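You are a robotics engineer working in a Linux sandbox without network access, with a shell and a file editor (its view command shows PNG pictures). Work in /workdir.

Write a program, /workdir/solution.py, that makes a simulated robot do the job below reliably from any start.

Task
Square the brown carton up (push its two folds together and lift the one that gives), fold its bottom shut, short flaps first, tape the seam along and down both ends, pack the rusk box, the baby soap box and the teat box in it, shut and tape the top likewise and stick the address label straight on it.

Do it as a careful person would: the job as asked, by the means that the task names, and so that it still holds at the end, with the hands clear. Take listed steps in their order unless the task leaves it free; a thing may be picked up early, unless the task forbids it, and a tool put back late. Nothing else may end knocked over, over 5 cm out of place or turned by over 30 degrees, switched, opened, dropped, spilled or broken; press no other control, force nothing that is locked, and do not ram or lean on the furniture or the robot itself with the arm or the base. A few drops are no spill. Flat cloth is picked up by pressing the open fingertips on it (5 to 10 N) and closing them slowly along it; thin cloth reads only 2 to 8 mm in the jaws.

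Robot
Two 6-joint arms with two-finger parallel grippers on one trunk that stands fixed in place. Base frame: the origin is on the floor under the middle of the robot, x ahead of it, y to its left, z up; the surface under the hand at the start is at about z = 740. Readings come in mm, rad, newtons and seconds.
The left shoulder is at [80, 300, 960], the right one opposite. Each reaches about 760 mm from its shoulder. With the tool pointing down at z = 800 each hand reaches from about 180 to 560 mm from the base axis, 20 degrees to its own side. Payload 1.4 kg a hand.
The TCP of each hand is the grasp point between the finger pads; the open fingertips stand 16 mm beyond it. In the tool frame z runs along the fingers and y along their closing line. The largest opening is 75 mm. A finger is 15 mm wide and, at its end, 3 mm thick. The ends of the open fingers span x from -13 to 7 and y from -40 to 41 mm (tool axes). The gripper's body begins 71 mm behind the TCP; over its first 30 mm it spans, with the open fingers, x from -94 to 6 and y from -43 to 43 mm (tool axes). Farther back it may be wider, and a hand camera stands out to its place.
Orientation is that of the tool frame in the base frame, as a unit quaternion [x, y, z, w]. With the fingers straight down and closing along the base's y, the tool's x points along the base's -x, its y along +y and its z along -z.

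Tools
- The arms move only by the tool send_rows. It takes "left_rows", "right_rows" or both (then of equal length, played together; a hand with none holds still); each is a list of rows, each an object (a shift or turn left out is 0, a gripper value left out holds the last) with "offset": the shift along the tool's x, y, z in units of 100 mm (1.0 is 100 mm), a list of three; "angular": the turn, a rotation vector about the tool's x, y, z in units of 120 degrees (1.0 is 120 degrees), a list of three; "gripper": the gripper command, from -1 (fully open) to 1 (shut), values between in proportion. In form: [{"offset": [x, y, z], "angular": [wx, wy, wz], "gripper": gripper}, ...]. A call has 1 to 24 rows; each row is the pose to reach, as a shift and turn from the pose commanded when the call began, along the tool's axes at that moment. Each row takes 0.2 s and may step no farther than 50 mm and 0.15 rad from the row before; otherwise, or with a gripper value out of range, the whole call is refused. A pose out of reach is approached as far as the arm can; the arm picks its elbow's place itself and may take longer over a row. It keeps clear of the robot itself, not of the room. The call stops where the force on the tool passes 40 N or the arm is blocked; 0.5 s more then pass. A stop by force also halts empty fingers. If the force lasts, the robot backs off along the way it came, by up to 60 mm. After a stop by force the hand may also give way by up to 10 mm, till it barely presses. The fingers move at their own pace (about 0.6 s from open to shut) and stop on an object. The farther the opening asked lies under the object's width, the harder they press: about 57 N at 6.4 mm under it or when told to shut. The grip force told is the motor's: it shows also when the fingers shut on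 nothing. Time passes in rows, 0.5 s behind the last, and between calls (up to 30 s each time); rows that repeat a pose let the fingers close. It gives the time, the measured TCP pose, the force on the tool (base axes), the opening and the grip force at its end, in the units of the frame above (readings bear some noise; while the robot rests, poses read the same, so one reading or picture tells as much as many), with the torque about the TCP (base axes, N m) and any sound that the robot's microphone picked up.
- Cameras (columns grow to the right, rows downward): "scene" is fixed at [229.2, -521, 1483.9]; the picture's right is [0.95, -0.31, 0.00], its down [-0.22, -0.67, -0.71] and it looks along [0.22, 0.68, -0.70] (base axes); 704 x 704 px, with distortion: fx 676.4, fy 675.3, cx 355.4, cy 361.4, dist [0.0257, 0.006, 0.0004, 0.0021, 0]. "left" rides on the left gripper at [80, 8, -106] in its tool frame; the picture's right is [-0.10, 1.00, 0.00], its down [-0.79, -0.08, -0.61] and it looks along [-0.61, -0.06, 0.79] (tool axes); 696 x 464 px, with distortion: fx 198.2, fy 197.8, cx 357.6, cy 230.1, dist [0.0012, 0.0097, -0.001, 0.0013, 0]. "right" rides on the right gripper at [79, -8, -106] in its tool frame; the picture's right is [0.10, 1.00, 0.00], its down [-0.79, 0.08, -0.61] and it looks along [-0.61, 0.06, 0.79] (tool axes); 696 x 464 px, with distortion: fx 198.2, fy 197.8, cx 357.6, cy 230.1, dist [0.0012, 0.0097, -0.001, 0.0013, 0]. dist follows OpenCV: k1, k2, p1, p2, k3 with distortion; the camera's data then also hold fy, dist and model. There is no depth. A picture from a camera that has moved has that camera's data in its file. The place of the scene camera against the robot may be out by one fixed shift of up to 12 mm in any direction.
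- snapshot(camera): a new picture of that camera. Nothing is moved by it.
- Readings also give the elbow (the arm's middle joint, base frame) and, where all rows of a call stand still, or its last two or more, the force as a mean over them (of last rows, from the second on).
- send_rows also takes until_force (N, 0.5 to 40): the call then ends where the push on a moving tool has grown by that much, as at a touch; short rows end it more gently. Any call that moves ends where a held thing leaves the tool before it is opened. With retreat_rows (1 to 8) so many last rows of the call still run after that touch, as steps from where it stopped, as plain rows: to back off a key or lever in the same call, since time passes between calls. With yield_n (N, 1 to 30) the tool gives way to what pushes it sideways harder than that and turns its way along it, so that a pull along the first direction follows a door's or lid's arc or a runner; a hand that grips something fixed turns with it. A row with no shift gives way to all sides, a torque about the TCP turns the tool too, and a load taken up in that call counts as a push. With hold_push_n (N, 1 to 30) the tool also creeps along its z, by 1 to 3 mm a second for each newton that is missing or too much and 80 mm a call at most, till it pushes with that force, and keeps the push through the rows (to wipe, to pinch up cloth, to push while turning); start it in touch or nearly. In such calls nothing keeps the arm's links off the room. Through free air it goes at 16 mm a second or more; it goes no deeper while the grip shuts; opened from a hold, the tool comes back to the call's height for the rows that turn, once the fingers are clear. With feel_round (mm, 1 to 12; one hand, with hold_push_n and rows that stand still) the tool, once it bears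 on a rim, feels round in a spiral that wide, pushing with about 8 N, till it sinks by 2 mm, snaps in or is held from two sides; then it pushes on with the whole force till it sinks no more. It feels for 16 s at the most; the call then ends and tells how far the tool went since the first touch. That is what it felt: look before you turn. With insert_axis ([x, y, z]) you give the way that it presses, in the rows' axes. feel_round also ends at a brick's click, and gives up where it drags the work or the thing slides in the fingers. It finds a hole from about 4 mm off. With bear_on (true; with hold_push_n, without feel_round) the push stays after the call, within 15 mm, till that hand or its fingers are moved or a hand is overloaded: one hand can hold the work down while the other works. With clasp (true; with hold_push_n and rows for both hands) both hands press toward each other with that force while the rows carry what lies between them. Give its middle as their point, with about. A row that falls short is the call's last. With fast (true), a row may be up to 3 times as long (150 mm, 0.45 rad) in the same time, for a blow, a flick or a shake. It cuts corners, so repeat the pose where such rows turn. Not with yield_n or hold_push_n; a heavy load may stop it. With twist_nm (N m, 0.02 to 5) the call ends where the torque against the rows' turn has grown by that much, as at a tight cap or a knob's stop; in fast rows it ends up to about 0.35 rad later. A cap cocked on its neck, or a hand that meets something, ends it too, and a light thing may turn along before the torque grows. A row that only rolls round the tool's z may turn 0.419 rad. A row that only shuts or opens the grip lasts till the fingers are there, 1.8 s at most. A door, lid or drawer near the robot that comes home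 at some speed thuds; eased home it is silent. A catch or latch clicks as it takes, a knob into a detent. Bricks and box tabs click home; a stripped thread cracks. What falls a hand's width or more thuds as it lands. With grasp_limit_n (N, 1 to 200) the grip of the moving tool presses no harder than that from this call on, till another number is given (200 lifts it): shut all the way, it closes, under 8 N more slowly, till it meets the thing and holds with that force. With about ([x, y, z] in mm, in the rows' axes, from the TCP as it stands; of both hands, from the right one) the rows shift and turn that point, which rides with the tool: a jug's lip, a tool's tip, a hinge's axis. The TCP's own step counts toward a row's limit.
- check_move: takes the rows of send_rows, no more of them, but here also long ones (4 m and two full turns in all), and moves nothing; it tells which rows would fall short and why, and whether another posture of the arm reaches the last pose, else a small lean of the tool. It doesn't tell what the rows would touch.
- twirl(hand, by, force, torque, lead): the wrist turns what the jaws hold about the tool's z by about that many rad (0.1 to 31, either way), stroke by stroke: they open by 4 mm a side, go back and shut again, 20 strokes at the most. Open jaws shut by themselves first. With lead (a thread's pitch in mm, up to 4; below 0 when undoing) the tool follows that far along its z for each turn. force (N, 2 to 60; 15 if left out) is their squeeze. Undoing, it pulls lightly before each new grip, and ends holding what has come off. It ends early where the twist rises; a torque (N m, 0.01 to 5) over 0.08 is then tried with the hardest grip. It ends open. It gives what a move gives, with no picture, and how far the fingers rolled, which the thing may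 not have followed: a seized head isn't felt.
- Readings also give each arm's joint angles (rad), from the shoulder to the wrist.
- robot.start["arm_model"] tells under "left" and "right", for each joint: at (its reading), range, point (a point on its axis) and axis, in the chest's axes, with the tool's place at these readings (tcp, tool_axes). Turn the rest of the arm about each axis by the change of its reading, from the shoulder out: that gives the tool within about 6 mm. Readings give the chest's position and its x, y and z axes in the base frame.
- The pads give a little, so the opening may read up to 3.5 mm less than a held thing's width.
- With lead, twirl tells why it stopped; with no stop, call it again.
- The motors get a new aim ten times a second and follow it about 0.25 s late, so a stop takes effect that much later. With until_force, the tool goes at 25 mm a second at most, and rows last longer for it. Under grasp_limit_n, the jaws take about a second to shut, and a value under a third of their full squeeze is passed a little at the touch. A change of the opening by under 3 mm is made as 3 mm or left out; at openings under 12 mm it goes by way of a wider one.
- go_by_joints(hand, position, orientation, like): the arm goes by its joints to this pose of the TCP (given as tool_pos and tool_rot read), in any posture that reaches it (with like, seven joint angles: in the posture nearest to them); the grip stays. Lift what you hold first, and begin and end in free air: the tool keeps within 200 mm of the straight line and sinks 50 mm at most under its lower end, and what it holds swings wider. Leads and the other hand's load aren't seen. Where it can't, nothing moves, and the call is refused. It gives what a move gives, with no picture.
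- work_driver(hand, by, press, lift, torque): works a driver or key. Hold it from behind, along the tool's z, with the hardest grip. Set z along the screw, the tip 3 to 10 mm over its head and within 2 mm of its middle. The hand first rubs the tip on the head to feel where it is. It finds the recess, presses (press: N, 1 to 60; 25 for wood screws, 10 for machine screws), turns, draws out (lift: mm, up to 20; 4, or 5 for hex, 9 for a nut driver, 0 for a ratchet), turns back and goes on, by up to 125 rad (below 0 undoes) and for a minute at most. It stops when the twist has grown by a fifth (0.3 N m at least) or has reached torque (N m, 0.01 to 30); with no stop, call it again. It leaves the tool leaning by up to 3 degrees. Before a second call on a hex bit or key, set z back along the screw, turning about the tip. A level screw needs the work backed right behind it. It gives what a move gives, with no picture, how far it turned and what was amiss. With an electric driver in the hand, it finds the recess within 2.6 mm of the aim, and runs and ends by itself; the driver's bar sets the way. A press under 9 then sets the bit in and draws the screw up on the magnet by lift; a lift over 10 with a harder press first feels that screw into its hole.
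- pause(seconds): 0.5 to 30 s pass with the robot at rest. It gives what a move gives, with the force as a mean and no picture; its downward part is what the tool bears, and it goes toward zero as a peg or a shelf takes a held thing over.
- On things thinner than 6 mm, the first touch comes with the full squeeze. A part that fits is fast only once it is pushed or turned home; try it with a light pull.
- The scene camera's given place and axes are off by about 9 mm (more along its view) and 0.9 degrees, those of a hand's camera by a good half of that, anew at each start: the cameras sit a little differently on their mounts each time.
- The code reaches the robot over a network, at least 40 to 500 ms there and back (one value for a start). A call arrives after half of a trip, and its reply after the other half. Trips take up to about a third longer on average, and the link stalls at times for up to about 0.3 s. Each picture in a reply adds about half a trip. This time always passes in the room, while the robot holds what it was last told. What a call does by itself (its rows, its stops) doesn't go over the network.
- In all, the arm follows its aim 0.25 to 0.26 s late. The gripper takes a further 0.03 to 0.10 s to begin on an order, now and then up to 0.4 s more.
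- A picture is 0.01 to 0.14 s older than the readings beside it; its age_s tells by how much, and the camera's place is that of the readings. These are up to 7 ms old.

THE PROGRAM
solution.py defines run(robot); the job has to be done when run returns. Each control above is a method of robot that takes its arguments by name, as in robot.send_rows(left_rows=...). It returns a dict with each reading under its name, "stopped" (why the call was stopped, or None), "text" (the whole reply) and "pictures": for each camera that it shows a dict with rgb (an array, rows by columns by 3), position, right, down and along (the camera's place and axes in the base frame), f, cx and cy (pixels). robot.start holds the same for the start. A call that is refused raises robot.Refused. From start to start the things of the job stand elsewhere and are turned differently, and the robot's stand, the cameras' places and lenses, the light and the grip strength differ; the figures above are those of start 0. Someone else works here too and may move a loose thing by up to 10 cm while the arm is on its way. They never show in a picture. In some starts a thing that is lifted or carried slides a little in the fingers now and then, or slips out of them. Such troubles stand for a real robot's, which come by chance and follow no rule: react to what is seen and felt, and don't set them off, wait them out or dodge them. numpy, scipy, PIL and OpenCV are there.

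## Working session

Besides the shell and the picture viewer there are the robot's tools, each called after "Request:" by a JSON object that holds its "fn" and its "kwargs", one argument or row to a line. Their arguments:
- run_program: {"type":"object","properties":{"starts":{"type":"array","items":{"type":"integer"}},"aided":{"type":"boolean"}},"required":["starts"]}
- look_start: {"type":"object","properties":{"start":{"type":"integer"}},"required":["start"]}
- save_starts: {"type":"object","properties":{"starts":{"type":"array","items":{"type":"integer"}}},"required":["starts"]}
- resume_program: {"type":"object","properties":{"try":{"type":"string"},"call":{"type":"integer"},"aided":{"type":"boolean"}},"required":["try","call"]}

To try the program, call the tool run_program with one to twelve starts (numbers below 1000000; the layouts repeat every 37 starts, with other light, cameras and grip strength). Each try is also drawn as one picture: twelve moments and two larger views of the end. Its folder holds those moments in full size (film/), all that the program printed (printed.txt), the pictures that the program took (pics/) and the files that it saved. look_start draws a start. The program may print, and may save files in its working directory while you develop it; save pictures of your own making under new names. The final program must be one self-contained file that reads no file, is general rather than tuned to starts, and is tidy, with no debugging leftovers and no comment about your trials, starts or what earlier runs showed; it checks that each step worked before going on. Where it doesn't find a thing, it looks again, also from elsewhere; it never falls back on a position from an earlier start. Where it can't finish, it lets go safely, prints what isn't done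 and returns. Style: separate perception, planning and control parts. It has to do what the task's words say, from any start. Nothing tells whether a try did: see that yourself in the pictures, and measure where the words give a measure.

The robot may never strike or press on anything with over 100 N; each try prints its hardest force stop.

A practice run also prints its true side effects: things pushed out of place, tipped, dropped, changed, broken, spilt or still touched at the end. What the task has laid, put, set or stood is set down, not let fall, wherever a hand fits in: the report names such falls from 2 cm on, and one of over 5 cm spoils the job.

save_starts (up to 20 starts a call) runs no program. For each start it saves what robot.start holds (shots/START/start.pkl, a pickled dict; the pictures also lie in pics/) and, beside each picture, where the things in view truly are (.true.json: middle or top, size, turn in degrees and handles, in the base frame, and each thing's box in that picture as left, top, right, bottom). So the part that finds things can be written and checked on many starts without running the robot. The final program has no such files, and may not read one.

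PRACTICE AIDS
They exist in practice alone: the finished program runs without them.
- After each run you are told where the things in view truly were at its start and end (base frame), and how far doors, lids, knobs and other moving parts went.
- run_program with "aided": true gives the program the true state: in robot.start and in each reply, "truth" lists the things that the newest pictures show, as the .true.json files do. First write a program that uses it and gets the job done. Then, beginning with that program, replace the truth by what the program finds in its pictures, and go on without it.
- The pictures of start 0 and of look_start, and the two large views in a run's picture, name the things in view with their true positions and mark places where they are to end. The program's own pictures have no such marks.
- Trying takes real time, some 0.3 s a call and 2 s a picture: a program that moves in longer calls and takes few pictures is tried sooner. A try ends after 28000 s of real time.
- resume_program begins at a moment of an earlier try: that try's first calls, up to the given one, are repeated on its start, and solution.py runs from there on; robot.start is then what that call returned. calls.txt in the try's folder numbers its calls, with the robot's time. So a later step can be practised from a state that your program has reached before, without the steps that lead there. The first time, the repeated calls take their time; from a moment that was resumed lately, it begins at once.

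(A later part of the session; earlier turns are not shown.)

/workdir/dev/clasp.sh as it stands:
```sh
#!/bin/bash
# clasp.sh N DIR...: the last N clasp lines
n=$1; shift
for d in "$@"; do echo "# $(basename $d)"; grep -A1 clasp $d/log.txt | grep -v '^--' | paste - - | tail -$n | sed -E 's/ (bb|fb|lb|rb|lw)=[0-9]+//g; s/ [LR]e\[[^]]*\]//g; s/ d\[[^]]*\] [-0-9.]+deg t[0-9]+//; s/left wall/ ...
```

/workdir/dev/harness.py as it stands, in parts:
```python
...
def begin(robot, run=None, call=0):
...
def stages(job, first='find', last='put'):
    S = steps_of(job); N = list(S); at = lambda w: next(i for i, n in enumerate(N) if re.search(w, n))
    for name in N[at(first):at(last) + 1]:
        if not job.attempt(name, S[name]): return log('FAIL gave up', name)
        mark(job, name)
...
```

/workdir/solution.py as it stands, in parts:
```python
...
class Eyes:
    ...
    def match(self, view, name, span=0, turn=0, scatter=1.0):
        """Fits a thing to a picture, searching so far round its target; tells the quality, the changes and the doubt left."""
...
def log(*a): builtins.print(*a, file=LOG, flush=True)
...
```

Request:
{"fn": "resume_program", "kwargs": {
  "try": "095_start21",
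  "call": 245,
  "aided": true
}}

```text
start 21: the program ran to its end; ended at 501 s after 22 calls; force stops 0; side effects: none; picture: runs/143_start21/film.png
truly, at the start (base frame, mm): rusk box middle [374.0, 173.0, 760.0], turned -95.0 degrees; brown carton inside top [441.0, -45.0, 818.0], turned -90.0 degrees; baby soap box middle [491.0, 170.0, 756.0], turned -90.0 degrees; teat box middle [464.0, 339.0, 760.0], turned -71.0 degrees; address label middle [620.0, 190.0, 815.0], turned -90.0 degrees; brown carton front bottom flap middle [397.0, -45.0, 742.0], turned to 0.0 degrees (shut 90.0, open 0.0); brown carton left bottom flap middle [401.0, -10.0, 748.0], turned to 0.0 degrees (shut 90.0, open 0.0); brown carton back bottom flap middle [397.0, -195.0, 751.0], turned to 0.0 degrees (shut 90.0, open 0.0); brown carton left wall middle [486.0, -10.0, 748.0], turned to 2.0 degrees (shut 90.0, open 0.0); brown carton right bottom flap middle [401.0, -230.0, 744.0], turned to -0.0 degrees (shut 90.0, open 0.0); brown carton back wall middle [486.0, -195.0, 751.0], turned to 178.0 degrees (shut 90.0, open 0.0); brown carton right wall middle [486.0, -230.0, 744.0], turned to 2.0 degrees (shut 90.0, open 0.0); brown carton left top flap middle [571.0, -10.0, 748.0], turned to 0.0 degrees (shut 90.0, open 0.0); brown carton front top flap middle [575.0, -45.0, 742.0], turned to 0.0 degrees (shut 90.0, open 0.0); brown carton back top flap middle [575.0, -195.0, 751.0], turned to 0.0 degrees (shut 90.0, open 0.0); brown carton right top flap middle [571.0, -230.0, 744.0], turned to -0.0 degrees (shut 90.0, open 0.0)
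truly, at the end (base frame, mm): brown carton middle [368.0, -121.0, 792.0], turned -176.0 degrees; rusk box middle [374.0, 173.0, 760.0], turned -95.0 degrees; brown carton inside top [362.0, -44.0, 748.0], turned -176.0 degrees; teat box middle [464.0, 339.0, 760.0], turned -71.0 degrees; address label middle [620.0, 190.0, 815.0], turned -90.0 degrees; blue tape gun middle [396.0, -440.0, 769.0], turned -95.0 degrees; brown carton back top flap middle [351.0, 32.0, 881.0], turned to 0.5 degrees (shut 90.0, open 0.0); brown carton left top flap middle [471.0, -36.0, 877.0], turned to 0.0 degrees (shut 90.0, open 0.0); brown carton front top flap middle [368.0, -121.0, 881.0], turned to 0.5 degrees (shut 90.0, open 0.0); brown carton right top flap middle [248.0, -53.0, 877.0], turned to 0.2 degrees (shut 90.0, open 0.0); brown carton back wall middle [351.0, 32.0, 792.0], turned to 92.5 degrees (shut 90.0, open 0.0); brown carton left wall middle [471.0, -36.0, 792.0], turned to 87.5 degrees (shut 90.0, open 0.0); brown carton right wall middle [248.0, -52.0, 792.0], turned to 87.5 degrees (shut 90.0, open 0.0); brown carton back bottom flap middle [353.0, -6.0, 742.0], turned to 90.2 degrees (shut 90.0, open 0.0); brown carton left bottom flap middle [433.0, -41.0, 746.0], turned to 89.9 degrees (shut 90.0, open 0.0); brown carton front bottom flap middle [365.0, -83.0, 742.0], turned to 90.2 degrees (shut 90.0, open 0.0)
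truly, parts that move: brown carton front bottom flap turns from 90 (shut) to 0 (open) degrees: 0 at the start, -1.7 to 90.3 on the way, 90.2 at the end; brown carton left bottom flap turns from 90 (shut) to 0 (open) degrees: 0 at the start, -9.1 to 159.9 on the way, 89.9 at the end; brown carton back bottom flap turns from 90 (shut) to 0 (open) degrees: 0 at the start, -0.8 to 90.3 on the way, 90.2 at the end; brown carton left wall turns from 90 (shut) to 0 (open) degrees: 2 at the start, 2 to 135 on the way, 87.5 at the end; brown carton right bottom flap turns from 90 (shut) to 0 (open) degrees: -0 at the start, -0 to 93.5 on the way, 89.9 at the end; brown carton back wall turns from 90 (shut) to 0 (open) degrees: 178 at the start, 45 to 178 on the way, 92.5 at the end; brown carton right wall turns from 90 (shut) to 0 (open) degrees: 2 at the start, 2 to 135 on the way, 87.5 at the end; brown carton left top flap turns from 90 (shut) to 0 (open) degrees: 0 at the start, 0 to 0 on the way, 0 at the end
```

Request:
{"fn": "resume_program", "kwargs": {
  "try": "095_start15",
  "call": 299,
  "aided": true
}}

```text
start 15: the program ran to its end; ended at 607 s after 22 calls; force stops 0; side effects: none; picture: runs/144_start15/film.png
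truly, at the start (base frame, mm): brown carton middle [312.0, -163.0, 742.0], turned -135.0 degrees; rusk box middle [395.0, 68.0, 760.0], turned -137.0 degrees; brown carton inside top [280.0, -132.0, 818.0], turned -135.0 degrees; baby soap box middle [467.0, -15.0, 756.0], turned -135.0 degrees; teat box middle [565.0, 126.0, 760.0], turned 120.0 degrees; address label middle [573.0, -92.0, 815.0], turned -135.0 degrees; brown carton left top flap middle [397.0, -199.0, 748.0], turned to 0.0 degrees (shut 90.0, open 0.0); brown carton front top flap middle [375.0, -226.0, 742.0], turned to 0.0 degrees (shut 90.0, open 0.0); brown carton left wall middle [337.0, -139.0, 748.0], turned to 2.0 degrees (shut 90.0, open 0.0); brown carton back top flap middle [269.0, -332.0, 751.0], turned to 0.0 degrees (shut 90.0, open 0.0); brown carton back wall middle [206.0, -269.0, 751.0], turned to 178.0 degrees (shut 90.0, open 0.0); brown carton left bottom flap middle [277.0, -79.0, 748.0], turned to 0.0 degrees (shut 90.0, open 0.0); brown carton front bottom flap middle [249.0, -101.0, 742.0], turned to 0.0 degrees (shut 90.0, open 0.0); brown carton back bottom flap middle [143.0, -207.0, 751.0], turned to 0.0 degrees (shut 90.0, open 0.0); carton leaflet middle [532.0, -455.0, 873.0], turned -136.0 degrees; label feeder middle [591.0, -110.0, 777.0], turned -135.0 degrees
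truly, at the end (base frame, mm): brown carton middle [367.0, -120.0, 792.0], turned -175.0 degrees; rusk box middle [604.0, 256.0, 760.0], turned -138.0 degrees; brown carton inside top [360.0, -43.0, 748.0], turned -175.0 degrees; baby soap box middle [484.0, 244.0, 756.0], turned -135.0 degrees; teat box middle [565.0, 126.0, 760.0], turned 120.0 degrees; address label middle [573.0, -92.0, 815.0], turned -135.0 degrees; carton leaflet middle [532.0, -455.0, 873.0], turned -136.0 degrees; brown carton back top flap middle [352.0, 33.0, 881.0], turned to 1.0 degrees (shut 90.0, open 0.0); blue tape gun middle [264.0, -437.0, 769.0], turned -130.0 degrees; brown carton left top flap middle [471.0, -34.0, 877.0], turned to 0.0 degrees (shut 90.0, open 0.0); brown carton front top flap middle [367.0, -119.0, 881.0], turned to 0.8 degrees (shut 90.0, open 0.0); brown carton right top flap middle [248.0, -52.0, 877.0], turned to 0.7 degrees (shut 90.0, open 0.0); brown carton back wall middle [352.0, 33.0, 792.0], turned to 91.1 degrees (shut 90.0, open 0.0); brown carton left wall middle [471.0, -34.0, 792.0], turned to 88.9 degrees (shut 90.0, open 0.0); brown carton back bottom flap middle [355.0, -5.0, 742.0], turned to 90.2 degrees (shut 90.0, open 0.0); brown carton right wall middle [248.0, -52.0, 792.0], turned to 88.9 degrees (shut 90.0, open 0.0)
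truly, parts that move: brown carton left top flap turns from 90 (shut) to 0 (open) degrees: 0 at the start, 0 to 0 on the way, 0 at the end; brown carton front top flap turns from 90 (shut) to 0 (open) degrees: 0 at the start, -0.7 to 1.4 on the way, 0.8 at the end; brown carton left wall turns from 90 (shut) to 0 (open) degrees: 2 at the start, 2 to 135 on the way, 88.9 at the end; brown carton back top flap turns from 90 (shut) to 0 (open) degrees: 0 at the start, 0 to 2.3 on the way, 1 at the end; brown carton back wall turns from 90 (shut) to 0 (open) degrees: 178 at the start, 45 to 178 on the way, 91.1 at the end; brown carton left bottom flap turns from 90 (shut) to 0 (open) degrees: 0 at the start, -9.2 to 157.7 on the way, 89.9 at the end; brown carton front bottom flap turns from 90 (shut) to 0 (open) degrees: 0 at the start, -1.5 to 90.3 on the way, 90.2 at the end; brown carton back bottom flap turns from 90 (shut) to 0 (open) degrees: 0 at the start, -1.3 to 90.3 on the way, 90.2 at the end
```

```bash
cd /workdir && dev/clasp.sh 8 runs/14[234]_*
```

```text
# 142_start18
[694] clasp -4.2F[4,-11,-4]F[2,9,-1] L[-112,-3,7] R[112,6,7] B[0,78,3] F[0,-75,9]
[695] clasp -4.7F[3,-12,-4]F[2,11,-1] L[-112,-3,10] R[112,7,9] B[0,79,6] F[0,-75,12]
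[696] clasp -4.8F[-2,-5,2]F[1,10,0] L[-108,-2,9] R[116,6,8] B[4,79,5] F[4,-75,12]
[698] clasp -4.8F[3,-11,-2]F[-4,4,4] L[-106,-3,11] R[116,7,8] B[4,79,4] F[6,-75,15]
[700] clasp -4.5F[1,-9,-1]F[-1,11,-1] L[-110,-3,11] R[114,7,7] B[2,79,5] F[2,-75,13]
[702] clasp -4.4F[0,-9,1]F[-1,11,-1] L[-109,-3,12] R[114,6,7] B[2,78,5] F[3,-76,13]
[704] clasp -4.3F[2,-5,3]F[-1,10,0] L[-109,-2,9] R[115,5,11] B[4,78,6] F[2,-75,15]
[706] clasp -4.5F[1,-9,0]F[-1,10,-1] L[-110,-1,-1] R[113,3,-1] B[3,78,-1] F[0,-76,-1]
# 143_start21
[483] clasp -3.9F[3,-10,-3]F[-1,6,1] L[-112,-6,0] R[111,3,0] B[0,75,0] F[0,-78,0]
[484] clasp -4.1F[6,-14,-5]F[3,15,-4] L[-112,-7,2] R[111,3,2] B[0,75,1] F[0,-80,3]
[484] clasp -4.2F[3,-11,-2]F[0,10,-1] L[-108,-2,2] R[116,0,2] B[6,75,0] F[2,-79,3]
[486] clasp -4.1F[2,-9,-1]F[-1,9,1] L[-106,-3,3] R[118,0,1] B[8,75,1] F[4,-78,2]
[487] clasp -3.8F[0,-9,0]F[-1,9,0] L[-109,-3,2] R[115,0,4] B[5,75,3] F[1,-78,3]
[489] clasp -3.6F[0,-9,0]F[-1,7,2] L[-109,-4,1] R[114,0,9] B[4,74,4] F[1,-78,5]
[491] clasp -3.6F[0,-7,1]F[-1,9,1] L[-111,-5,0] R[111,0,13] B[2,74,6] F[-1,-79,7]
[492] clasp -3.5F[0,-9,-1]F[-1,11,-1] L[-111,-5,-1] R[113,-1,-1] B[3,75,-1] F[-1,-79,-1]
# 144_start15
[590] clasp -3.5F[1,-7,0]F[-2,3,1] L[-112,-2,7] R[112,2,8] B[0,77,5] F[0,-77,9]
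[590] clasp -3.9F[4,-14,-5]F[1,9,-1] L[-112,-2,9] R[112,3,9] B[0,77,8] F[0,-76,10]
[592] clasp -3.7F[0,-8,1]F[0,9,0] L[-108,0,9] R[116,1,8] B[4,77,6] F[2,-76,10]
[592] clasp -3.8F[0,-7,1]F[-4,4,3] L[-108,-3,11] R[116,3,8] B[2,77,7] F[4,-76,12]
[594] clasp -3.6F[-2,-6,3]F[-2,7,2] L[-109,-2,10] R[115,2,9] B[3,77,7] F[3,-76,11]
[596] clasp -3.5F[0,-7,2]F[-1,8,2] L[-109,-2,9] R[114,2,9] B[2,77,7] F[2,-77,12]
[598] clasp -3.3F[0,-7,2]F[-1,10,0] L[-110,-2,6] R[113,1,12] B[1,76,6] F[1,-77,11]
[599] clasp -3.6F[1,-8,1]F[0,10,0] L[-110,-3,-1] R[113,0,-1] B[2,75,-1] F[1,-78,-1]
```

```bash
cd /workdir && python3 dev/final.py dev/final_v6.py && cat > trial.py <<'EOF'
def trial(robot): stages(begin(robot), "find", "turn the")
EOF
for f in src/[a-h]_*.py dev/harness.py trial.py; do cat $f; echo; echo; done > solution.py; python3 -c "print([s%37 for s in (821631,833577,969015,575634,934567)])"; nproc
```

```text
unused: []
2320 lines; longest 141
[9, 4, 22, 25, 21]
2
```

Request:
{"fn": "run_program", "kwargs": {
  "starts": [821631,833577,969015,575634,14,33,36],
  "aided": true
}}

```text
start 821631: the program ran to its end; ended at 626 s after 272 calls; force stops 0; side effects: none; picture: runs/145_start821631/film.png
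truly, at the start (base frame, mm): brown carton middle [483.0, -65.0, 742.0], turned -89.0 degrees; rusk box middle [389.0, 172.0, 760.0], turned -94.0 degrees; brown carton inside top [439.0, -66.0, 818.0], turned -89.0 degrees; baby soap box middle [491.0, 170.0, 756.0], turned -90.0 degrees; teat box middle [482.0, 345.0, 760.0], turned 137.0 degrees; address label middle [620.0, 190.0, 815.0], turned -90.0 degrees; brown carton left bottom flap middle [398.0, -32.0, 748.0], turned to 0.0 degrees (shut 90.0, open 0.0); brown carton front bottom flap middle [394.0, -67.0, 742.0], turned to 0.0 degrees (shut 90.0, open 0.0); brown carton back bottom flap middle [397.0, -217.0, 751.0], turned to 0.0 degrees (shut 90.0, open 0.0); brown carton left wall middle [483.0, -30.0, 748.0], turned to 2.0 degrees (shut 90.0, open 0.0); brown carton right bottom flap middle [402.0, -252.0, 744.0], turned to -0.0 degrees (shut 90.0, open 0.0); brown carton back wall middle [486.0, -215.0, 751.0], turned to 178.0 degrees (shut 90.0, open 0.0); brown carton right wall middle [487.0, -250.0, 744.0], turned to 2.0 degrees (shut 90.0, open 0.0); brown carton left top flap middle [567.0, -28.0, 748.0], turned to 0.0 degrees (shut 90.0, open 0.0); brown carton front top flap middle [572.0, -63.0, 742.0], turned to 0.0 degrees (shut 90.0, open 0.0); label feeder middle [646.0, 190.0, 777.0], turned -90.0 degrees
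truly, at the end (base frame, mm): brown carton middle [367.0, -118.0, 792.0], turned -175.0 degrees; rusk box middle [389.0, 172.0, 760.0], turned -94.0 degrees; brown carton inside top [360.0, -41.0, 748.0], turned -175.0 degrees; baby soap box middle [491.0, 170.0, 756.0], turned -90.0 degrees; teat box middle [482.0, 345.0, 760.0], turned 137.0 degrees; address label middle [620.0, 190.0, 815.0], turned -90.0 degrees; blue tape gun middle [394.0, -447.0, 769.0], turned -96.0 degrees; brown carton back top flap middle [349.0, 34.0, 881.0], turned to 0.4 degrees (shut 90.0, open 0.0); brown carton right top flap middle [246.0, -51.0, 877.0], turned to -0.0 degrees (shut 90.0, open 0.0); brown carton front top flap middle [366.0, -118.0, 881.0], turned to 0.6 degrees (shut 90.0, open 0.0); brown carton back wall middle [349.0, 35.0, 792.0], turned to 91.9 degrees (shut 90.0, open 0.0); brown carton left top flap middle [469.0, -32.0, 877.0], turned to 0.0 degrees (shut 90.0, open 0.0); brown carton right wall middle [246.0, -51.0, 792.0], turned to 88.1 degrees (shut 90.0, open 0.0); brown carton right bottom flap middle [284.0, -46.0, 746.0], turned to 89.9 degrees (shut 90.0, open 0.0); brown carton back bottom flap middle [352.0, -3.0, 742.0], turned to 90.2 degrees (shut 90.0, open 0.0); brown carton left wall middle [469.0, -32.0, 792.0], turned to 88.1 degrees (shut 90.0, open 0.0)
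truly, parts that move: brown carton left bottom flap turns from 90 (shut) to 0 (open) degrees: 0 at the start, -9.2 to 158 on the way, 89.9 at the end; brown carton front bottom flap turns from 90 (shut) to 0 (open) degrees: 0 at the start, 0 to 90.3 on the way, 90.2 at the end; brown carton back bottom flap turns from 90 (shut) to 0 (open) degrees: 0 at the start, -1.4 to 90.3 on the way, 90.2 at the end; brown carton left wall turns from 90 (shut) to 0 (open) degrees: 2 at the start, 2 to 135 on the way, 88.1 at the end; brown carton right bottom flap turns from 90 (shut) to 0 (open) degrees: -0 at the start, -0 to 90 on the way, 89.9 at the end; brown carton back wall turns from 90 (shut) to 0 (open) degrees: 178 at the start, 45 to 178 on the way, 91.9 at the end; brown carton right wall turns from 90 (shut) to 0 (open) degrees: 2 at the start, 2 to 135 on the way, 88.1 at the end; brown carton left top flap turns from 90 (shut) to 0 (open) degrees: 0 at the start, 0 to 0 on the way, 0 at the end

start 833577: the program ran to its end; ended at 590 s after 304 calls; force stops 0; side effects: none; picture: runs/145_start833577/film.png
truly, at the start (base frame, mm): brown carton middle [486.0, -45.0, 742.0], turned -90.0 degrees; rusk box middle [373.0, 177.0, 760.0], turned -80.0 degrees; brown carton inside top [441.0, -45.0, 818.0], turned -90.0 degrees; baby soap box middle [491.0, 170.0, 756.0], turned -90.0 degrees; teat box middle [460.0, 292.0, 760.0], turned -79.0 degrees; address label middle [620.0, 190.0, 815.0], turned -90.0 degrees; brown carton left bottom flap middle [401.0, -10.0, 748.0], turned to 0.0 degrees (shut 90.0, open 0.0); brown carton front bottom flap middle [397.0, -45.0, 742.0], turned to 0.0 degrees (shut 90.0, open 0.0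); brown carton back bottom flap middle [397.0, -195.0, 751.0], turned to 0.0 degrees (shut 90.0, open 0.0); brown carton left wall middle [486.0, -10.0, 748.0], turned to 2.0 degrees (shut 90.0, open 0.0); brown carton right bottom flap middle [401.0, -230.0, 744.0], turned to -0.0 degrees (shut 90.0, open 0.0); brown carton back wall middle [486.0, -195.0, 751.0], turned to 178.0 degrees (shut 90.0, open 0.0); brown carton right wall middle [486.0, -230.0, 744.0], turned to 2.0 degrees (shut 90.0, open 0.0); label feeder middle [646.0, 190.0, 777.0], turned -90.0 degrees; brown carton left top flap middle [571.0, -10.0, 748.0], turned to 0.0 degrees (shut 90.0, open 0.0); brown carton front top flap middle [575.0, -45.0, 742.0], turned to 0.0 degrees (shut 90.0, open 0.0)
truly, at the end (base frame, mm): brown carton middle [367.0, -119.0, 792.0], turned -176.0 degrees; rusk box middle [373.0, 177.0, 760.0], turned -80.0 degrees; brown carton inside top [361.0, -42.0, 748.0], turned -176.0 degrees; address label middle [620.0, 190.0, 815.0], turned -90.0 degrees; blue tape gun middle [396.0, -450.0, 769.0], turned -95.0 degrees; brown carton back top flap middle [353.0, 34.0, 881.0], turned to 0.1 degrees (shut 90.0, open 0.0); brown carton left top flap middle [471.0, -33.0, 877.0], turned to 0.0 degrees (shut 90.0, open 0.0); brown carton front top flap middle [367.0, -118.0, 881.0], turned to 1.1 degrees (shut 90.0, open 0.0); brown carton right top flap middle [248.0, -51.0, 877.0], turned to 0.0 degrees (shut 90.0, open 0.0); brown carton back wall middle [352.0, 34.0, 792.0], turned to 91.1 degrees (shut 90.0, open 0.0); brown carton left wall middle [471.0, -33.0, 792.0], turned to 88.9 degrees (shut 90.0, open 0.0); brown carton right wall middle [248.0, -51.0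, 792.0], turned to 88.9 degrees (shut 90.0, open 0.0); brown carton back bottom flap middle [355.0, -4.0, 742.0], turned to 90.2 degrees (shut 90.0, open 0.0); brown carton left bottom flap middle [433.0, -37.0, 746.0], turned to 89.9 degrees (shut 90.0, open 0.0); brown carton front bottom flap middle [364.0, -80.0, 742.0], turned to 90.2 degrees (shut 90.0, open 0.0); brown carton right bottom flap middle [286.0, -47.0, 746.0], turned to 89.9 degrees (shut 90.0, open 0.0)
truly, parts that move: brown carton left bottom flap turns from 90 (shut) to 0 (open) degrees: 0 at the start, -8.7 to 157.4 on the way, 89.9 at the end; brown carton front bottom flap turns from 90 (shut) to 0 (open) degrees: 0 at the start, -0.2 to 90.3 on the way, 90.2 at the end; brown carton back bottom flap turns from 90 (shut) to 0 (open) degrees: 0 at the start, -1.4 to 90.3 on the way, 90.2 at the end; brown carton left wall turns from 90 (shut) to 0 (open) degrees: 2 at the start, 2 to 135 on the way, 88.9 at the end; brown carton right bottom flap turns from 90 (shut) to 0 (open) degrees: -0 at the start, -0.1 to 100.1 on the way, 89.9 at the end; brown carton back wall turns from 90 (shut) to 0 (open) degrees: 178 at the start, 45 to 178 on the way, 91.1 at the end; brown carton right wall turns from 90 (shut) to 0 (open) degrees: 2 at the start, 2 to 135 on the way, 88.9 at the end; brown carton left top flap turns from 90 (shut) to 0 (open) degrees: 0 at the start, 0 to 0 on the way, 0 at the end
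Trying to fold the bottom: the far short flap does not give

start 969015: the program ran to its end; ended at 598 s after 295 calls; force stops 0; side effects: none; picture: runs/145_start969015/film.png
truly, at the start (base frame, mm): brown carton middle [486.0, -45.0, 742.0], turned -90.0 degrees; rusk box middle [387.0, 178.0, 760.0], turned -95.0 degrees; brown carton inside top [441.0, -45.0, 818.0], turned -90.0 degrees; baby soap box middle [491.0, 170.0, 756.0], turned -90.0 degrees; teat box middle [495.0, 357.0, 760.0], turned -76.0 degrees; address label middle [620.0, 190.0, 815.0], turned -90.0 degrees; brown carton front bottom flap middle [397.0, -45.0, 742.0], turned to 0.0 degrees (shut 90.0, open 0.0); brown carton left bottom flap middle [401.0, -10.0, 748.0], turned to 0.0 degrees (shut 90.0, open 0.0); brown carton back bottom flap middle [397.0, -195.0, 751.0], turned to 0.0 degrees (shut 90.0, open 0.0); brown carton right bottom flap middle [401.0, -230.0, 744.0], turned to -0.0 degrees (shut 90.0, open 0.0); brown carton left wall middle [486.0, -10.0, 748.0], turned to 2.0 degrees (shut 90.0, open 0.0); brown carton back wall middle [486.0, -195.0, 751.0], turned to 178.0 degrees (shut 90.0, open 0.0); brown carton right wall middle [486.0, -230.0, 744.0], turned to 2.0 degrees (shut 90.0, open 0.0); brown carton left top flap middle [571.0, -10.0, 748.0], turned to 0.0 degrees (shut 90.0, open 0.0); brown carton front top flap middle [575.0, -45.0, 742.0], turned to 0.0 degrees (shut 90.0, open 0.0); brown carton back top flap middle [575.0, -195.0, 751.0], turned to 0.0 degrees (shut 90.0, open 0.0)
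truly, at the end (base frame, mm): brown carton middle [368.0, -120.0, 792.0], turned -175.0 degrees; rusk box middle [387.0, 178.0, 760.0], turned -95.0 degrees; brown carton inside top [361.0, -43.0, 748.0], turned -175.0 degrees; baby soap box middle [491.0, 170.0, 756.0], turned -90.0 degrees; teat box middle [495.0, 357.0, 760.0], turned -76.0 degrees; address label middle [620.0, 190.0, 815.0], turned -90.0 degrees; blue tape gun middle [398.0, -440.0, 769.0], turned -96.0 degrees; brown carton back top flap middle [351.0, 33.0, 881.0], turned to 0.8 degrees (shut 90.0, open 0.0); brown carton left top flap middle [471.0, -34.0, 877.0], turned to 0.0 degrees (shut 90.0, open 0.0); brown carton front top flap middle [368.0, -119.0, 881.0], turned to 0.7 degrees (shut 90.0, open 0.0); brown carton right top flap middle [248.0, -52.0, 877.0], turned to 0.0 degrees (shut 90.0, open 0.0); brown carton back wall middle [351.0, 33.0, 792.0], turned to 91.7 degrees (shut 90.0, open 0.0); brown carton left wall middle [471.0, -34.0, 792.0], turned to 88.3 degrees (shut 90.0, open 0.0); brown carton right wall middle [248.0, -52.0, 792.0], turned to 88.3 degrees (shut 90.0, open 0.0); brown carton back bottom flap middle [354.0, -5.0, 742.0], turned to 90.2 degrees (shut 90.0, open 0.0); brown carton front bottom flap middle [365.0, -81.0, 742.0], turned to 90.2 degrees (shut 90.0, open 0.0)
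truly, parts that move: brown carton front bottom flap turns from 90 (shut) to 0 (open) degrees: 0 at the start, -0.8 to 90.3 on the way, 90.2 at the end; brown carton left bottom flap turns from 90 (shut) to 0 (open) degrees: 0 at the start, -9.4 to 159.9 on the way, 89.9 at the end; brown carton back bottom flap turns from 90 (shut) to 0 (open) degrees: 0 at the start, -1.9 to 90.3 on the way, 90.2 at the end; brown carton right bottom flap turns from 90 (shut) to 0 (open) degrees: -0 at the start, -0.5 to 93.3 on the way, 89.9 at the end; brown carton left wall turns from 90 (shut) to 0 (open) degrees: 2 at the start, 2 to 135 on the way, 88.3 at the end; brown carton back wall turns from 90 (shut) to 0 (open) degrees: 178 at the start, 45 to 178 on the way, 91.7 at the end; brown carton right wall turns from 90 (shut) to 0 (open) degrees: 2 at the start, 2 to 135 on the way, 88.3 at the end; brown carton left top flap turns from 90 (shut) to 0 (open) degrees: 0 at the start, 0 to 0 on the way, 0 at the end
Trying to turn the carton over: left hand out of reach, approached as far as the arm can: row 1 (row 1: the arm would meet the robot's body; short by 7.0 mm and 0.035 rad

start 575634: the program ran to its end; ended at 686 s after 302 calls; force stops 0; side effects: none; picture: runs/145_start575634/film.png
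truly, at the start (base frame, mm): brown carton middle [386.0, 5.0, 742.0], turned -90.0 degrees; rusk box middle [269.0, 226.0, 760.0], turned -96.0 degrees; brown carton inside top [341.0, 5.0, 818.0], turned -90.0 degrees; baby soap box middle [391.0, 220.0, 756.0], turned -90.0 degrees; teat box middle [370.0, 405.0, 760.0], turned -102.0 degrees; address label middle [520.0, 240.0, 815.0], turned -90.0 degrees; brown carton front bottom flap middle [297.0, 5.0, 742.0], turned to 0.0 degrees (shut 90.0, open 0.0); brown carton left bottom flap middle [301.0, 40.0, 748.0], turned to 0.0 degrees (shut 90.0, open 0.0); brown carton back bottom flap middle [297.0, -145.0, 751.0], turned to 0.0 degrees (shut 90.0, open 0.0); brown carton left wall middle [386.0, 40.0, 748.0], turned to 2.0 degrees (shut 90.0, open 0.0); brown carton back wall middle [386.0, -145.0, 751.0], turned to 178.0 degrees (shut 90.0, open 0.0); brown carton right bottom flap middle [301.0, -180.0, 744.0], turned to -0.0 degrees (shut 90.0, open 0.0); brown carton right wall middle [386.0, -180.0, 744.0], turned to 2.0 degrees (shut 90.0, open 0.0); brown carton left top flap middle [471.0, 40.0, 748.0], turned to 0.0 degrees (shut 90.0, open 0.0); brown carton front top flap middle [475.0, 5.0, 742.0], turned to 0.0 degrees (shut 90.0, open 0.0); label feeder middle [546.0, 240.0, 777.0], turned -90.0 degrees
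truly, at the end (base frame, mm): brown carton middle [370.0, -117.0, 792.0], turned -176.0 degrees; rusk box middle [269.0, 226.0, 760.0], turned -96.0 degrees; brown carton inside top [364.0, -41.0, 748.0], turned -176.0 degrees; baby soap box middle [391.0, 220.0, 756.0], turned -90.0 degrees; teat box middle [370.0, 405.0, 760.0], turned -102.0 degrees; address label middle [520.0, 240.0, 815.0], turned -90.0 degrees; blue tape gun middle [398.0, -441.0, 769.0], turned -95.0 degrees; brown carton back top flap middle [352.0, 35.0, 881.0], turned to 0.6 degrees (shut 90.0, open 0.0); brown carton left top flap middle [472.0, -32.0, 877.0], turned to 0.0 degrees (shut 90.0, open 0.0); brown carton front top flap middle [370.0, -117.0, 881.0], turned to 0.8 degrees (shut 90.0, open 0.0); brown carton right top flap middle [249.0, -50.0, 877.0], turned to 0.0 degrees (shut 90.0, open 0.0); brown carton back wall middle [352.0, 35.0, 792.0], turned to 92.5 degrees (shut 90.0, open 0.0); brown carton left wall middle [472.0, -32.0, 792.0], turned to 87.5 degrees (shut 90.0, open 0.0); brown carton right wall middle [249.0, -50.0, 792.0], turned to 87.5 degrees (shut 90.0, open 0.0); brown carton back bottom flap middle [355.0, -3.0, 742.0], turned to 90.2 degrees (shut 90.0, open 0.0); brown carton front bottom flap middle [367.0, -79.0, 742.0], turned to 90.2 degrees (shut 90.0, open 0.0)
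truly, parts that move: brown carton front bottom flap turns from 90 (shut) to 0 (open) degrees: 0 at the start, -0.2 to 90.3 on the way, 90.2 at the end; brown carton left bottom flap turns from 90 (shut) to 0 (open) degrees: 0 at the start, -9.4 to 160.1 on the way, 89.9 at the end; brown carton back bottom flap turns from 90 (shut) to 0 (open) degrees: 0 at the start, -1.5 to 90.3 on the way, 90.2 at the end; brown carton left wall turns from 90 (shut) to 0 (open) degrees: 2 at the start, 2 to 135 on the way, 87.5 at the end; brown carton back wall turns from 90 (shut) to 0 (open) degrees: 178 at the start, 45 to 178 on the way, 92.5 at the end; brown carton right bottom flap turns from 90 (shut) to 0 (open) degrees: -0 at the start, -0 to 90 on the way, 89.9 at the end; brown carton right wall turns from 90 (shut) to 0 (open) degrees: 2 at the start, 2 to 135 on the way, 87.5 at the end; brown carton left top flap turns from 90 (shut) to 0 (open) degrees: 0 at the start, 0 to 0 on the way, 0 at the end
Trying to tape the bottom: the tape gun has slid in the jaws

start 14: the program ran to its end; ended at 521 s after 270 calls; force stops 0; side effects: none; picture: runs/145_start14/film.png
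truly, at the start (base frame, mm): brown carton middle [386.0, -45.0, 742.0], turned -90.0 degrees; rusk box middle [296.0, 170.0, 760.0], turned -90.0 degrees; brown carton inside top [341.0, -45.0, 818.0], turned -90.0 degrees; baby soap box middle [391.0, 170.0, 756.0], turned -90.0 degrees; teat box middle [365.0, 344.0, 760.0], turned -52.0 degrees; address label middle [520.0, 190.0, 815.0], turned -90.0 degrees; brown carton left bottom flap middle [301.0, -10.0, 748.0], turned to 0.0 degrees (shut 90.0, open 0.0); brown carton front bottom flap middle [297.0, -45.0, 742.0], turned to 0.0 degrees (shut 90.0, open 0.0); brown carton left wall middle [386.0, -10.0, 748.0], turned to 2.0 degrees (shut 90.0, open 0.0); brown carton back bottom flap middle [297.0, -195.0, 751.0], turned to 0.0 degrees (shut 90.0, open 0.0); brown carton back wall middle [386.0, -195.0, 751.0], turned to 178.0 degrees (shut 90.0, open 0.0); brown carton right bottom flap middle [301.0, -230.0, 744.0], turned to -0.0 degrees (shut 90.0, open 0.0); brown carton left top flap middle [471.0, -10.0, 748.0], turned to 0.0 degrees (shut 90.0, open 0.0); brown carton right wall middle [386.0, -230.0, 744.0], turned to 2.0 degrees (shut 90.0, open 0.0); brown carton front top flap middle [475.0, -45.0, 742.0], turned to 0.0 degrees (shut 90.0, open 0.0); label feeder middle [546.0, 190.0, 777.0], turned -90.0 degrees
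truly, at the end (base frame, mm): brown carton middle [366.0, -119.0, 792.0], turned -176.0 degrees; rusk box middle [296.0, 170.0, 760.0], turned -90.0 degrees; brown carton inside top [361.0, -42.0, 748.0], turned -176.0 degrees; baby soap box middle [391.0, 170.0, 756.0], turned -90.0 degrees; teat box middle [365.0, 344.0, 760.0], turned -52.0 degrees; address label middle [520.0, 190.0, 815.0], turned -90.0 degrees; blue tape gun middle [397.0, -440.0, 769.0], turned -96.0 degrees; brown carton back top flap middle [350.0, 33.0, 881.0], turned to 0.6 degrees (shut 90.0, open 0.0); brown carton left top flap middle [470.0, -35.0, 877.0], turned to 0.0 degrees (shut 90.0, open 0.0); brown carton front top flap middle [366.0, -119.0, 881.0], turned to 0.5 degrees (shut 90.0, open 0.0); brown carton right top flap middle [247.0, -50.0, 877.0], turned to 1.1 degrees (shut 90.0, open 0.0); brown carton back wall middle [350.0, 34.0, 792.0], turned to 92.6 degrees (shut 90.0, open 0.0); brown carton left wall middle [470.0, -35.0, 792.0], turned to 87.4 degrees (shut 90.0, open 0.0); brown carton right wall middle [247.0, -50.0, 792.0], turned to 87.4 degrees (shut 90.0, open 0.0); brown carton back bottom flap middle [352.0, -4.0, 742.0], turned to 90.2 degrees (shut 90.0, open 0.0); label feeder middle [546.0, 190.0, 777.0], turned -90.0 degrees
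truly, parts that move: brown carton left bottom flap turns from 90 (shut) to 0 (open) degrees: 0 at the start, -9.4 to 159 on the way, 89.9 at the end; brown carton front bottom flap turns from 90 (shut) to 0 (open) degrees: 0 at the start, -1.7 to 90.3 on the way, 90.2 at the end; brown carton left wall turns from 90 (shut) to 0 (open) degrees: 2 at the start, 2 to 135 on the way, 87.4 at the end; brown carton back bottom flap turns from 90 (shut) to 0 (open) degrees: 0 at the start, -1.6 to 90.3 on the way, 90.2 at the end; brown carton back wall turns from 90 (shut) to 0 (open) degrees: 178 at the start, 45 to 178 on the way, 92.6 at the end; brown carton right bottom flap turns from 90 (shut) to 0 (open) degrees: -0 at the start, -0.5 to 91.5 on the way, 89.9 at the end; brown carton left top flap turns from 90 (shut) to 0 (open) degrees: 0 at the start, 0 to 0 on the way, 0 at the end; brown carton right wall turns from 90 (shut) to 0 (open) degrees: 2 at the start, 2 to 135 on the way, 87.4 at the end

start 33: the program ran to its end; ended at 647 s after 329 calls; force stops 0; side effects: none; picture: runs/145_start33/film.png
truly, at the start (base frame, mm): brown carton middle [382.0, -234.0, 742.0], turned -135.0 degrees; rusk box middle [457.0, -5.0, 760.0], turned -136.0 degrees; brown carton inside top [351.0, -203.0, 818.0], turned -135.0 degrees; baby soap box middle [542.0, -82.0, 756.0], turned -143.0 degrees; teat box middle [628.0, 58.0, 760.0], turned -152.0 degrees; address label middle [643.0, -163.0, 815.0], turned -135.0 degrees; brown carton left bottom flap middle [347.0, -149.0, 748.0], turned to 0.0 degrees (shut 90.0, open 0.0); brown carton front bottom flap middle [320.0, -171.0, 742.0], turned to 0.0 degrees (shut 90.0, open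 0.0); brown carton left wall middle [407.0, -209.0, 748.0], turned to 2.0 degrees (shut 90.0, open 0.0); brown carton back bottom flap middle [214.0, -277.0, 751.0], turned to 0.0 degrees (shut 90.0, open 0.0); brown carton back wall middle [276.0, -340.0, 751.0], turned to 178.0 degrees (shut 90.0, open 0.0); brown carton left top flap middle [467.0, -269.0, 748.0], turned to 0.0 degrees (shut 90.0, open 0.0); brown carton front top flap middle [445.0, -297.0, 742.0], turned to 0.0 degrees (shut 90.0, open 0.0); cooktop dial middle [550.0, 522.0, 887.0], turned to 210.0 degrees (shut 210.0, open 0.0); brown carton right bottom flap middle [192.0, -305.0, 744.0], turned to -0.0 degrees (shut 90.0, open 0.0); brown carton back top flap middle [339.0, -403.0, 751.0], turned to 0.0 degrees (shut 90.0, open 0.0)
truly, at the end (base frame, mm): brown carton middle [387.0, -134.0, 792.0], turned -171.0 degrees; rusk box middle [608.0, 156.0, 760.0], turned -126.0 degrees; brown carton inside top [376.0, -58.0, 748.0], turned -171.0 degrees; baby soap box middle [498.0, 112.0, 756.0], turned -124.0 degrees; teat box middle [629.0, 59.0, 760.0], turned -154.0 degrees; address label middle [643.0, -163.0, 815.0], turned -135.0 degrees; blue tape gun middle [337.0, -428.0, 769.0], turned -110.0 degrees; brown carton back top flap middle [358.0, 16.0, 881.0], turned to 0.5 degrees (shut 90.0, open 0.0); brown carton left top flap middle [483.0, -42.0, 877.0], turned to 0.0 degrees (shut 90.0, open 0.0); brown carton front top flap middle [387.0, -134.0, 881.0], turned to 0.8 degrees (shut 90.0, open 0.0); brown carton right top flap middle [262.0, -76.0, 877.0], turned to 0.0 degrees (shut 90.0, open 0.0); brown carton back wall middle [358.0, 16.0, 792.0], turned to 92.6 degrees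 (shut 90.0, open 0.0); carton leaflet middle [598.0, -518.0, 873.0], turned -139.0 degrees; brown carton left wall middle [483.0, -42.0, 792.0], turned to 87.4 degrees (shut 90.0, open 0.0); brown carton right wall middle [262.0, -76.0, 792.0], turned to 87.4 degrees (shut 90.0, open 0.0); brown carton back bottom flap middle [364.0, -21.0, 742.0], turned to 90.2 degrees (shut 90.0, open 0.0)
truly, parts that move: brown carton left bottom flap turns from 90 (shut) to 0 (open) degrees: 0 at the start, -9.5 to 157.4 on the way, 89.9 at the end; brown carton front bottom flap turns from 90 (shut) to 0 (open) degrees: 0 at the start, -1.9 to 90.3 on the way, 90.2 at the end; brown carton left wall turns from 90 (shut) to 0 (open) degrees: 2 at the start, 2 to 135 on the way, 87.4 at the end; brown carton back bottom flap turns from 90 (shut) to 0 (open) degrees: 0 at the start, -2.1 to 90.3 on the way, 90.2 at the end; brown carton back wall turns from 90 (shut) to 0 (open) degrees: 178 at the start, 45 to 178 on the way, 92.6 at the end; brown carton left top flap turns from 90 (shut) to 0 (open) degrees: 0 at the start, 0 to 0 on the way, 0 at the end; brown carton front top flap turns from 90 (shut) to 0 (open) degrees: 0 at the start, -2.3 to 2.6 on the way, 0.8 at the end; cooktop dial turns from 210 (shut) to 0 (open) degrees: 210 at the start, 210 to 210 on the way, 210 at the end

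start 36: the program ran to its end; ended at 605 s after 265 calls; force stops 0; side effects: none; picture: runs/145_start36/film.png
truly, at the start (base frame, mm): brown carton middle [436.0, -45.0, 742.0], turned -90.0 degrees; rusk box middle [336.0, 177.0, 760.0], turned -81.0 degrees; brown carton inside top [391.0, -45.0, 818.0], turned -90.0 degrees; baby soap box middle [437.0, 176.0, 756.0], turned -89.0 degrees; teat box middle [393.0, 327.0, 760.0], turned 46.0 degrees; address label middle [570.0, 190.0, 815.0], turned -90.0 degrees; brown carton left bottom flap middle [351.0, -10.0, 748.0], turned to 0.0 degrees (shut 90.0, open 0.0); brown carton front bottom flap middle [347.0, -45.0, 742.0], turned to 0.0 degrees (shut 90.0, open 0.0); brown carton back bottom flap middle [347.0, -195.0, 751.0], turned to 0.0 degrees (shut 90.0, open 0.0); brown carton left wall middle [436.0, -10.0, 748.0], turned to 2.0 degrees (shut 90.0, open 0.0); brown carton right bottom flap middle [351.0, -230.0, 744.0], turned to -0.0 degrees (shut 90.0, open 0.0); brown carton back wall middle [436.0, -195.0, 751.0], turned to 178.0 degrees (shut 90.0, open 0.0); brown carton right wall middle [436.0, -230.0, 744.0], turned to 2.0 degrees (shut 90.0, open 0.0); brown carton left top flap middle [521.0, -10.0, 748.0], turned to 0.0 degrees (shut 90.0, open 0.0); brown carton front top flap middle [525.0, -45.0, 742.0], turned to 0.0 degrees (shut 90.0, open 0.0); brown carton back top flap middle [525.0, -195.0, 751.0], turned to 0.0 degrees (shut 90.0, open 0.0)
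truly, at the end (base frame, mm): brown carton middle [368.0, -121.0, 792.0], turned -176.0 degrees; rusk box middle [336.0, 177.0, 760.0], turned -81.0 degrees; brown carton inside top [363.0, -44.0, 748.0], turned -176.0 degrees; baby soap box middle [437.0, 176.0, 756.0], turned -89.0 degrees; teat box middle [393.0, 327.0, 760.0], turned 46.0 degrees; address label middle [570.0, 190.0, 815.0], turned -90.0 degrees; brown carton back top flap middle [350.0, 32.0, 881.0], turned to 0.3 degrees (shut 90.0, open 0.0); brown carton left top flap middle [471.0, -36.0, 877.0], turned to 0.0 degrees (shut 90.0, open 0.0); blue tape gun middle [397.0, -441.0, 769.0], turned -96.0 degrees; brown carton front top flap middle [368.0, -120.0, 881.0], turned to 0.8 degrees (shut 90.0, open 0.0); brown carton right top flap middle [248.0, -53.0, 877.0], turned to 0.0 degrees (shut 90.0, open 0.0); brown carton back wall middle [350.0, 32.0, 792.0], turned to 92.6 degrees (shut 90.0, open 0.0); brown carton left wall middle [471.0, -36.0, 792.0], turned to 87.4 degrees (shut 90.0, open 0.0); brown carton back bottom flap middle [353.0, -6.0, 742.0], turned to 90.2 degrees (shut 90.0, open 0.0); brown carton right wall middle [248.0, -53.0, 792.0], turned to 87.4 degrees (shut 90.0, open 0.0); brown carton left bottom flap middle [433.0, -40.0, 746.0], turned to 89.9 degrees (shut 90.0, open 0.0)
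truly, parts that move: brown carton left bottom flap turns from 90 (shut) to 0 (open) degrees: 0 at the start, -9.2 to 160.1 on the way, 89.9 at the end; brown carton front bottom flap turns from 90 (shut) to 0 (open) degrees: 0 at the start, -1.3 to 90.3 on the way, 90.2 at the end; brown carton back bottom flap turns from 90 (shut) to 0 (open) degrees: 0 at the start, -1.4 to 90.3 on the way, 90.2 at the end; brown carton left wall turns from 90 (shut) to 0 (open) degrees: 2 at the start, 2 to 135 on the way, 87.4 at the end; brown carton right bottom flap turns from 90 (shut) to 0 (open) degrees: -0 at the start, -0 to 93.5 on the way, 89.9 at the end; brown carton back wall turns from 90 (shut) to 0 (open) degrees: 178 at the start, 45 to 178 on the way, 92.6 at the end; brown carton right wall turns from 90 (shut) to 0 (open) degrees: 2 at the start, 2 to 135 on the way, 87.4 at the end; brown carton left top flap turns from 90 (shut) to 0 (open) degrees: 0 at the start, 0 to 0 on the way, 0 at the end
```

```bash
cd /workdir && cp dev/final_v6.py solution.py; cat > dev/claspsum.py <<'EOF'
import sys,re,glob
import numpy as np
for d in sorted(glob.glob(f'/workdir/runs/{sys.argv[1]}_*')):
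    lines=open(d+'/log.txt').read().split('\n'); G=[]
    for a,b in zip(lines,lines[1:]):
        m=re.match(r'\[(\d+)\] clasp (-?[\d.]+)',a)
        if not m: continue
        W={k:np.array(eval(v)) for k,v in re.findall(r'(\w+ \w+)(\[[^]]*\])',b)}
        mid=(W['back wall']+W['brown carton'])/2 if 'back wall' in W and 'brown carton' in W else W.get('brown carton',W.get('back wall'))
        e=W.get('left wall',W.get('right wall')); ang=0 if e is None else np.degrees(np.arctan((e-mid)[2]/(e-mid)[0]))
        if not G or int(m[1])-G[-1][-1][0]>9: G.append([])
        G[-1].append((int(m[1]),float(m[2]),f'{mid[0]:.0f},{mid[2]:.0f}/{ang:.0f}'))
    print('#',d.split('/')[-1],*[l[:90] for l in lines if l.startswith(('TROUBLE','FAIL'))])
    for g in G: print(f'  gap {g[0][1]} min {min(x[1] for x in g)}:',*[x[2] for x in g[1:]])
EOF
python3 dev/claspsum.py 145
```

```text
# 145_start14
  gap -5.7 min -6.3: 2,0/-0 2,-5/1 2,-4/0 5,-3/1 5,-2/2 6,0/2 5,-0/2 -3,-1/1
  gap -4.3 min -5.0: 0,10/-0 5,8/-1 4,8/-0 4,10/-0 4,10/-0 1,12/1 2,-1/-0
# 145_start33
  gap -5.7 min -6.5: 8,0/-0 8,-5/-1 8,-6/-1 8,-4/-1 8,-4/-0 8,-3/1 7,-4/0 -3,-4/-0
  gap -3.7 min -4.2: 0,8/1 4,6/-1 5,8/-1 4,6/-1 4,8/-0 2,8/-0 3,-1/-0
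# 145_start36
  gap -4.6 min -5.4: 4,0/-0 4,-4/-0 5,-4/-1 6,-4/-1 6,-1/-0 8,0/1 6,0/-0 -3,-2/-0
  gap -4.3 min -5.1: 0,12/0 5,10/-0 4,10/-0 4,12/0 3,12/-0 2,13/1 2,-1/0
# 145_start575634 TROUBLE @179 the tape gun has slid in the jaws tape_end:2262 bring_gun:2105
  gap -5.1 min -5.8: 8,0/-0 8,-3/1 8,-2/-1 10,-2/-0 11,-2/-0 10,0/1 10,0/-0 -3,-0/0
  gap -4.5 min -5.1: 0,6/-0 6,4/-1 5,4/-1 4,6/-0 2,6/0 1,6/0 -1,-1/0
# 145_start821631
  gap -3.9 min -4.9: 2,0/-0 2,-3/1 2,-2/-0 4,-2/-0 4,-0/0 5,-0/1 4,-2/1 -3,-2/-0
  gap -3.6 min -4.0: 0,2/0 4,2/-1 4,2/0 2,2/0 1,3/1 1,6/0 2,-1/0
# 145_start833577 TROUBLE @143 the far short flap does not give fold_end:2243 fold_far_flaps:1985 push_flap:
  gap -4.8 min -5.2: 4,0/-0 4,-5/-1 4,-4/0 6,-4/1 7,-2/1 8,-0/2 8,-0/2 -3,-1/-0
  gap -3.0 min -3.6: 0,3/0 3,2/-0 4,2/0 2,4/1 1,6/1 -1,7/2 0,-1/0
# 145_start969015 TROUBLE @257 left hand out of reach, approached as far as the arm can: row 1 (row 1: the a
  gap -4.0 min -4.2: 10,0/-0 10,-2/-0 8,-2/-1 10,-2/-2 12,-2/-2 14,0/-2 12,0/-2 -3,-1/-0
  gap -3.4 min -3.7: 0,4/-0 3,2/-1 4,2/-1 3,3/-0 3,4/-0 0,6/1 1,-1/-0
```

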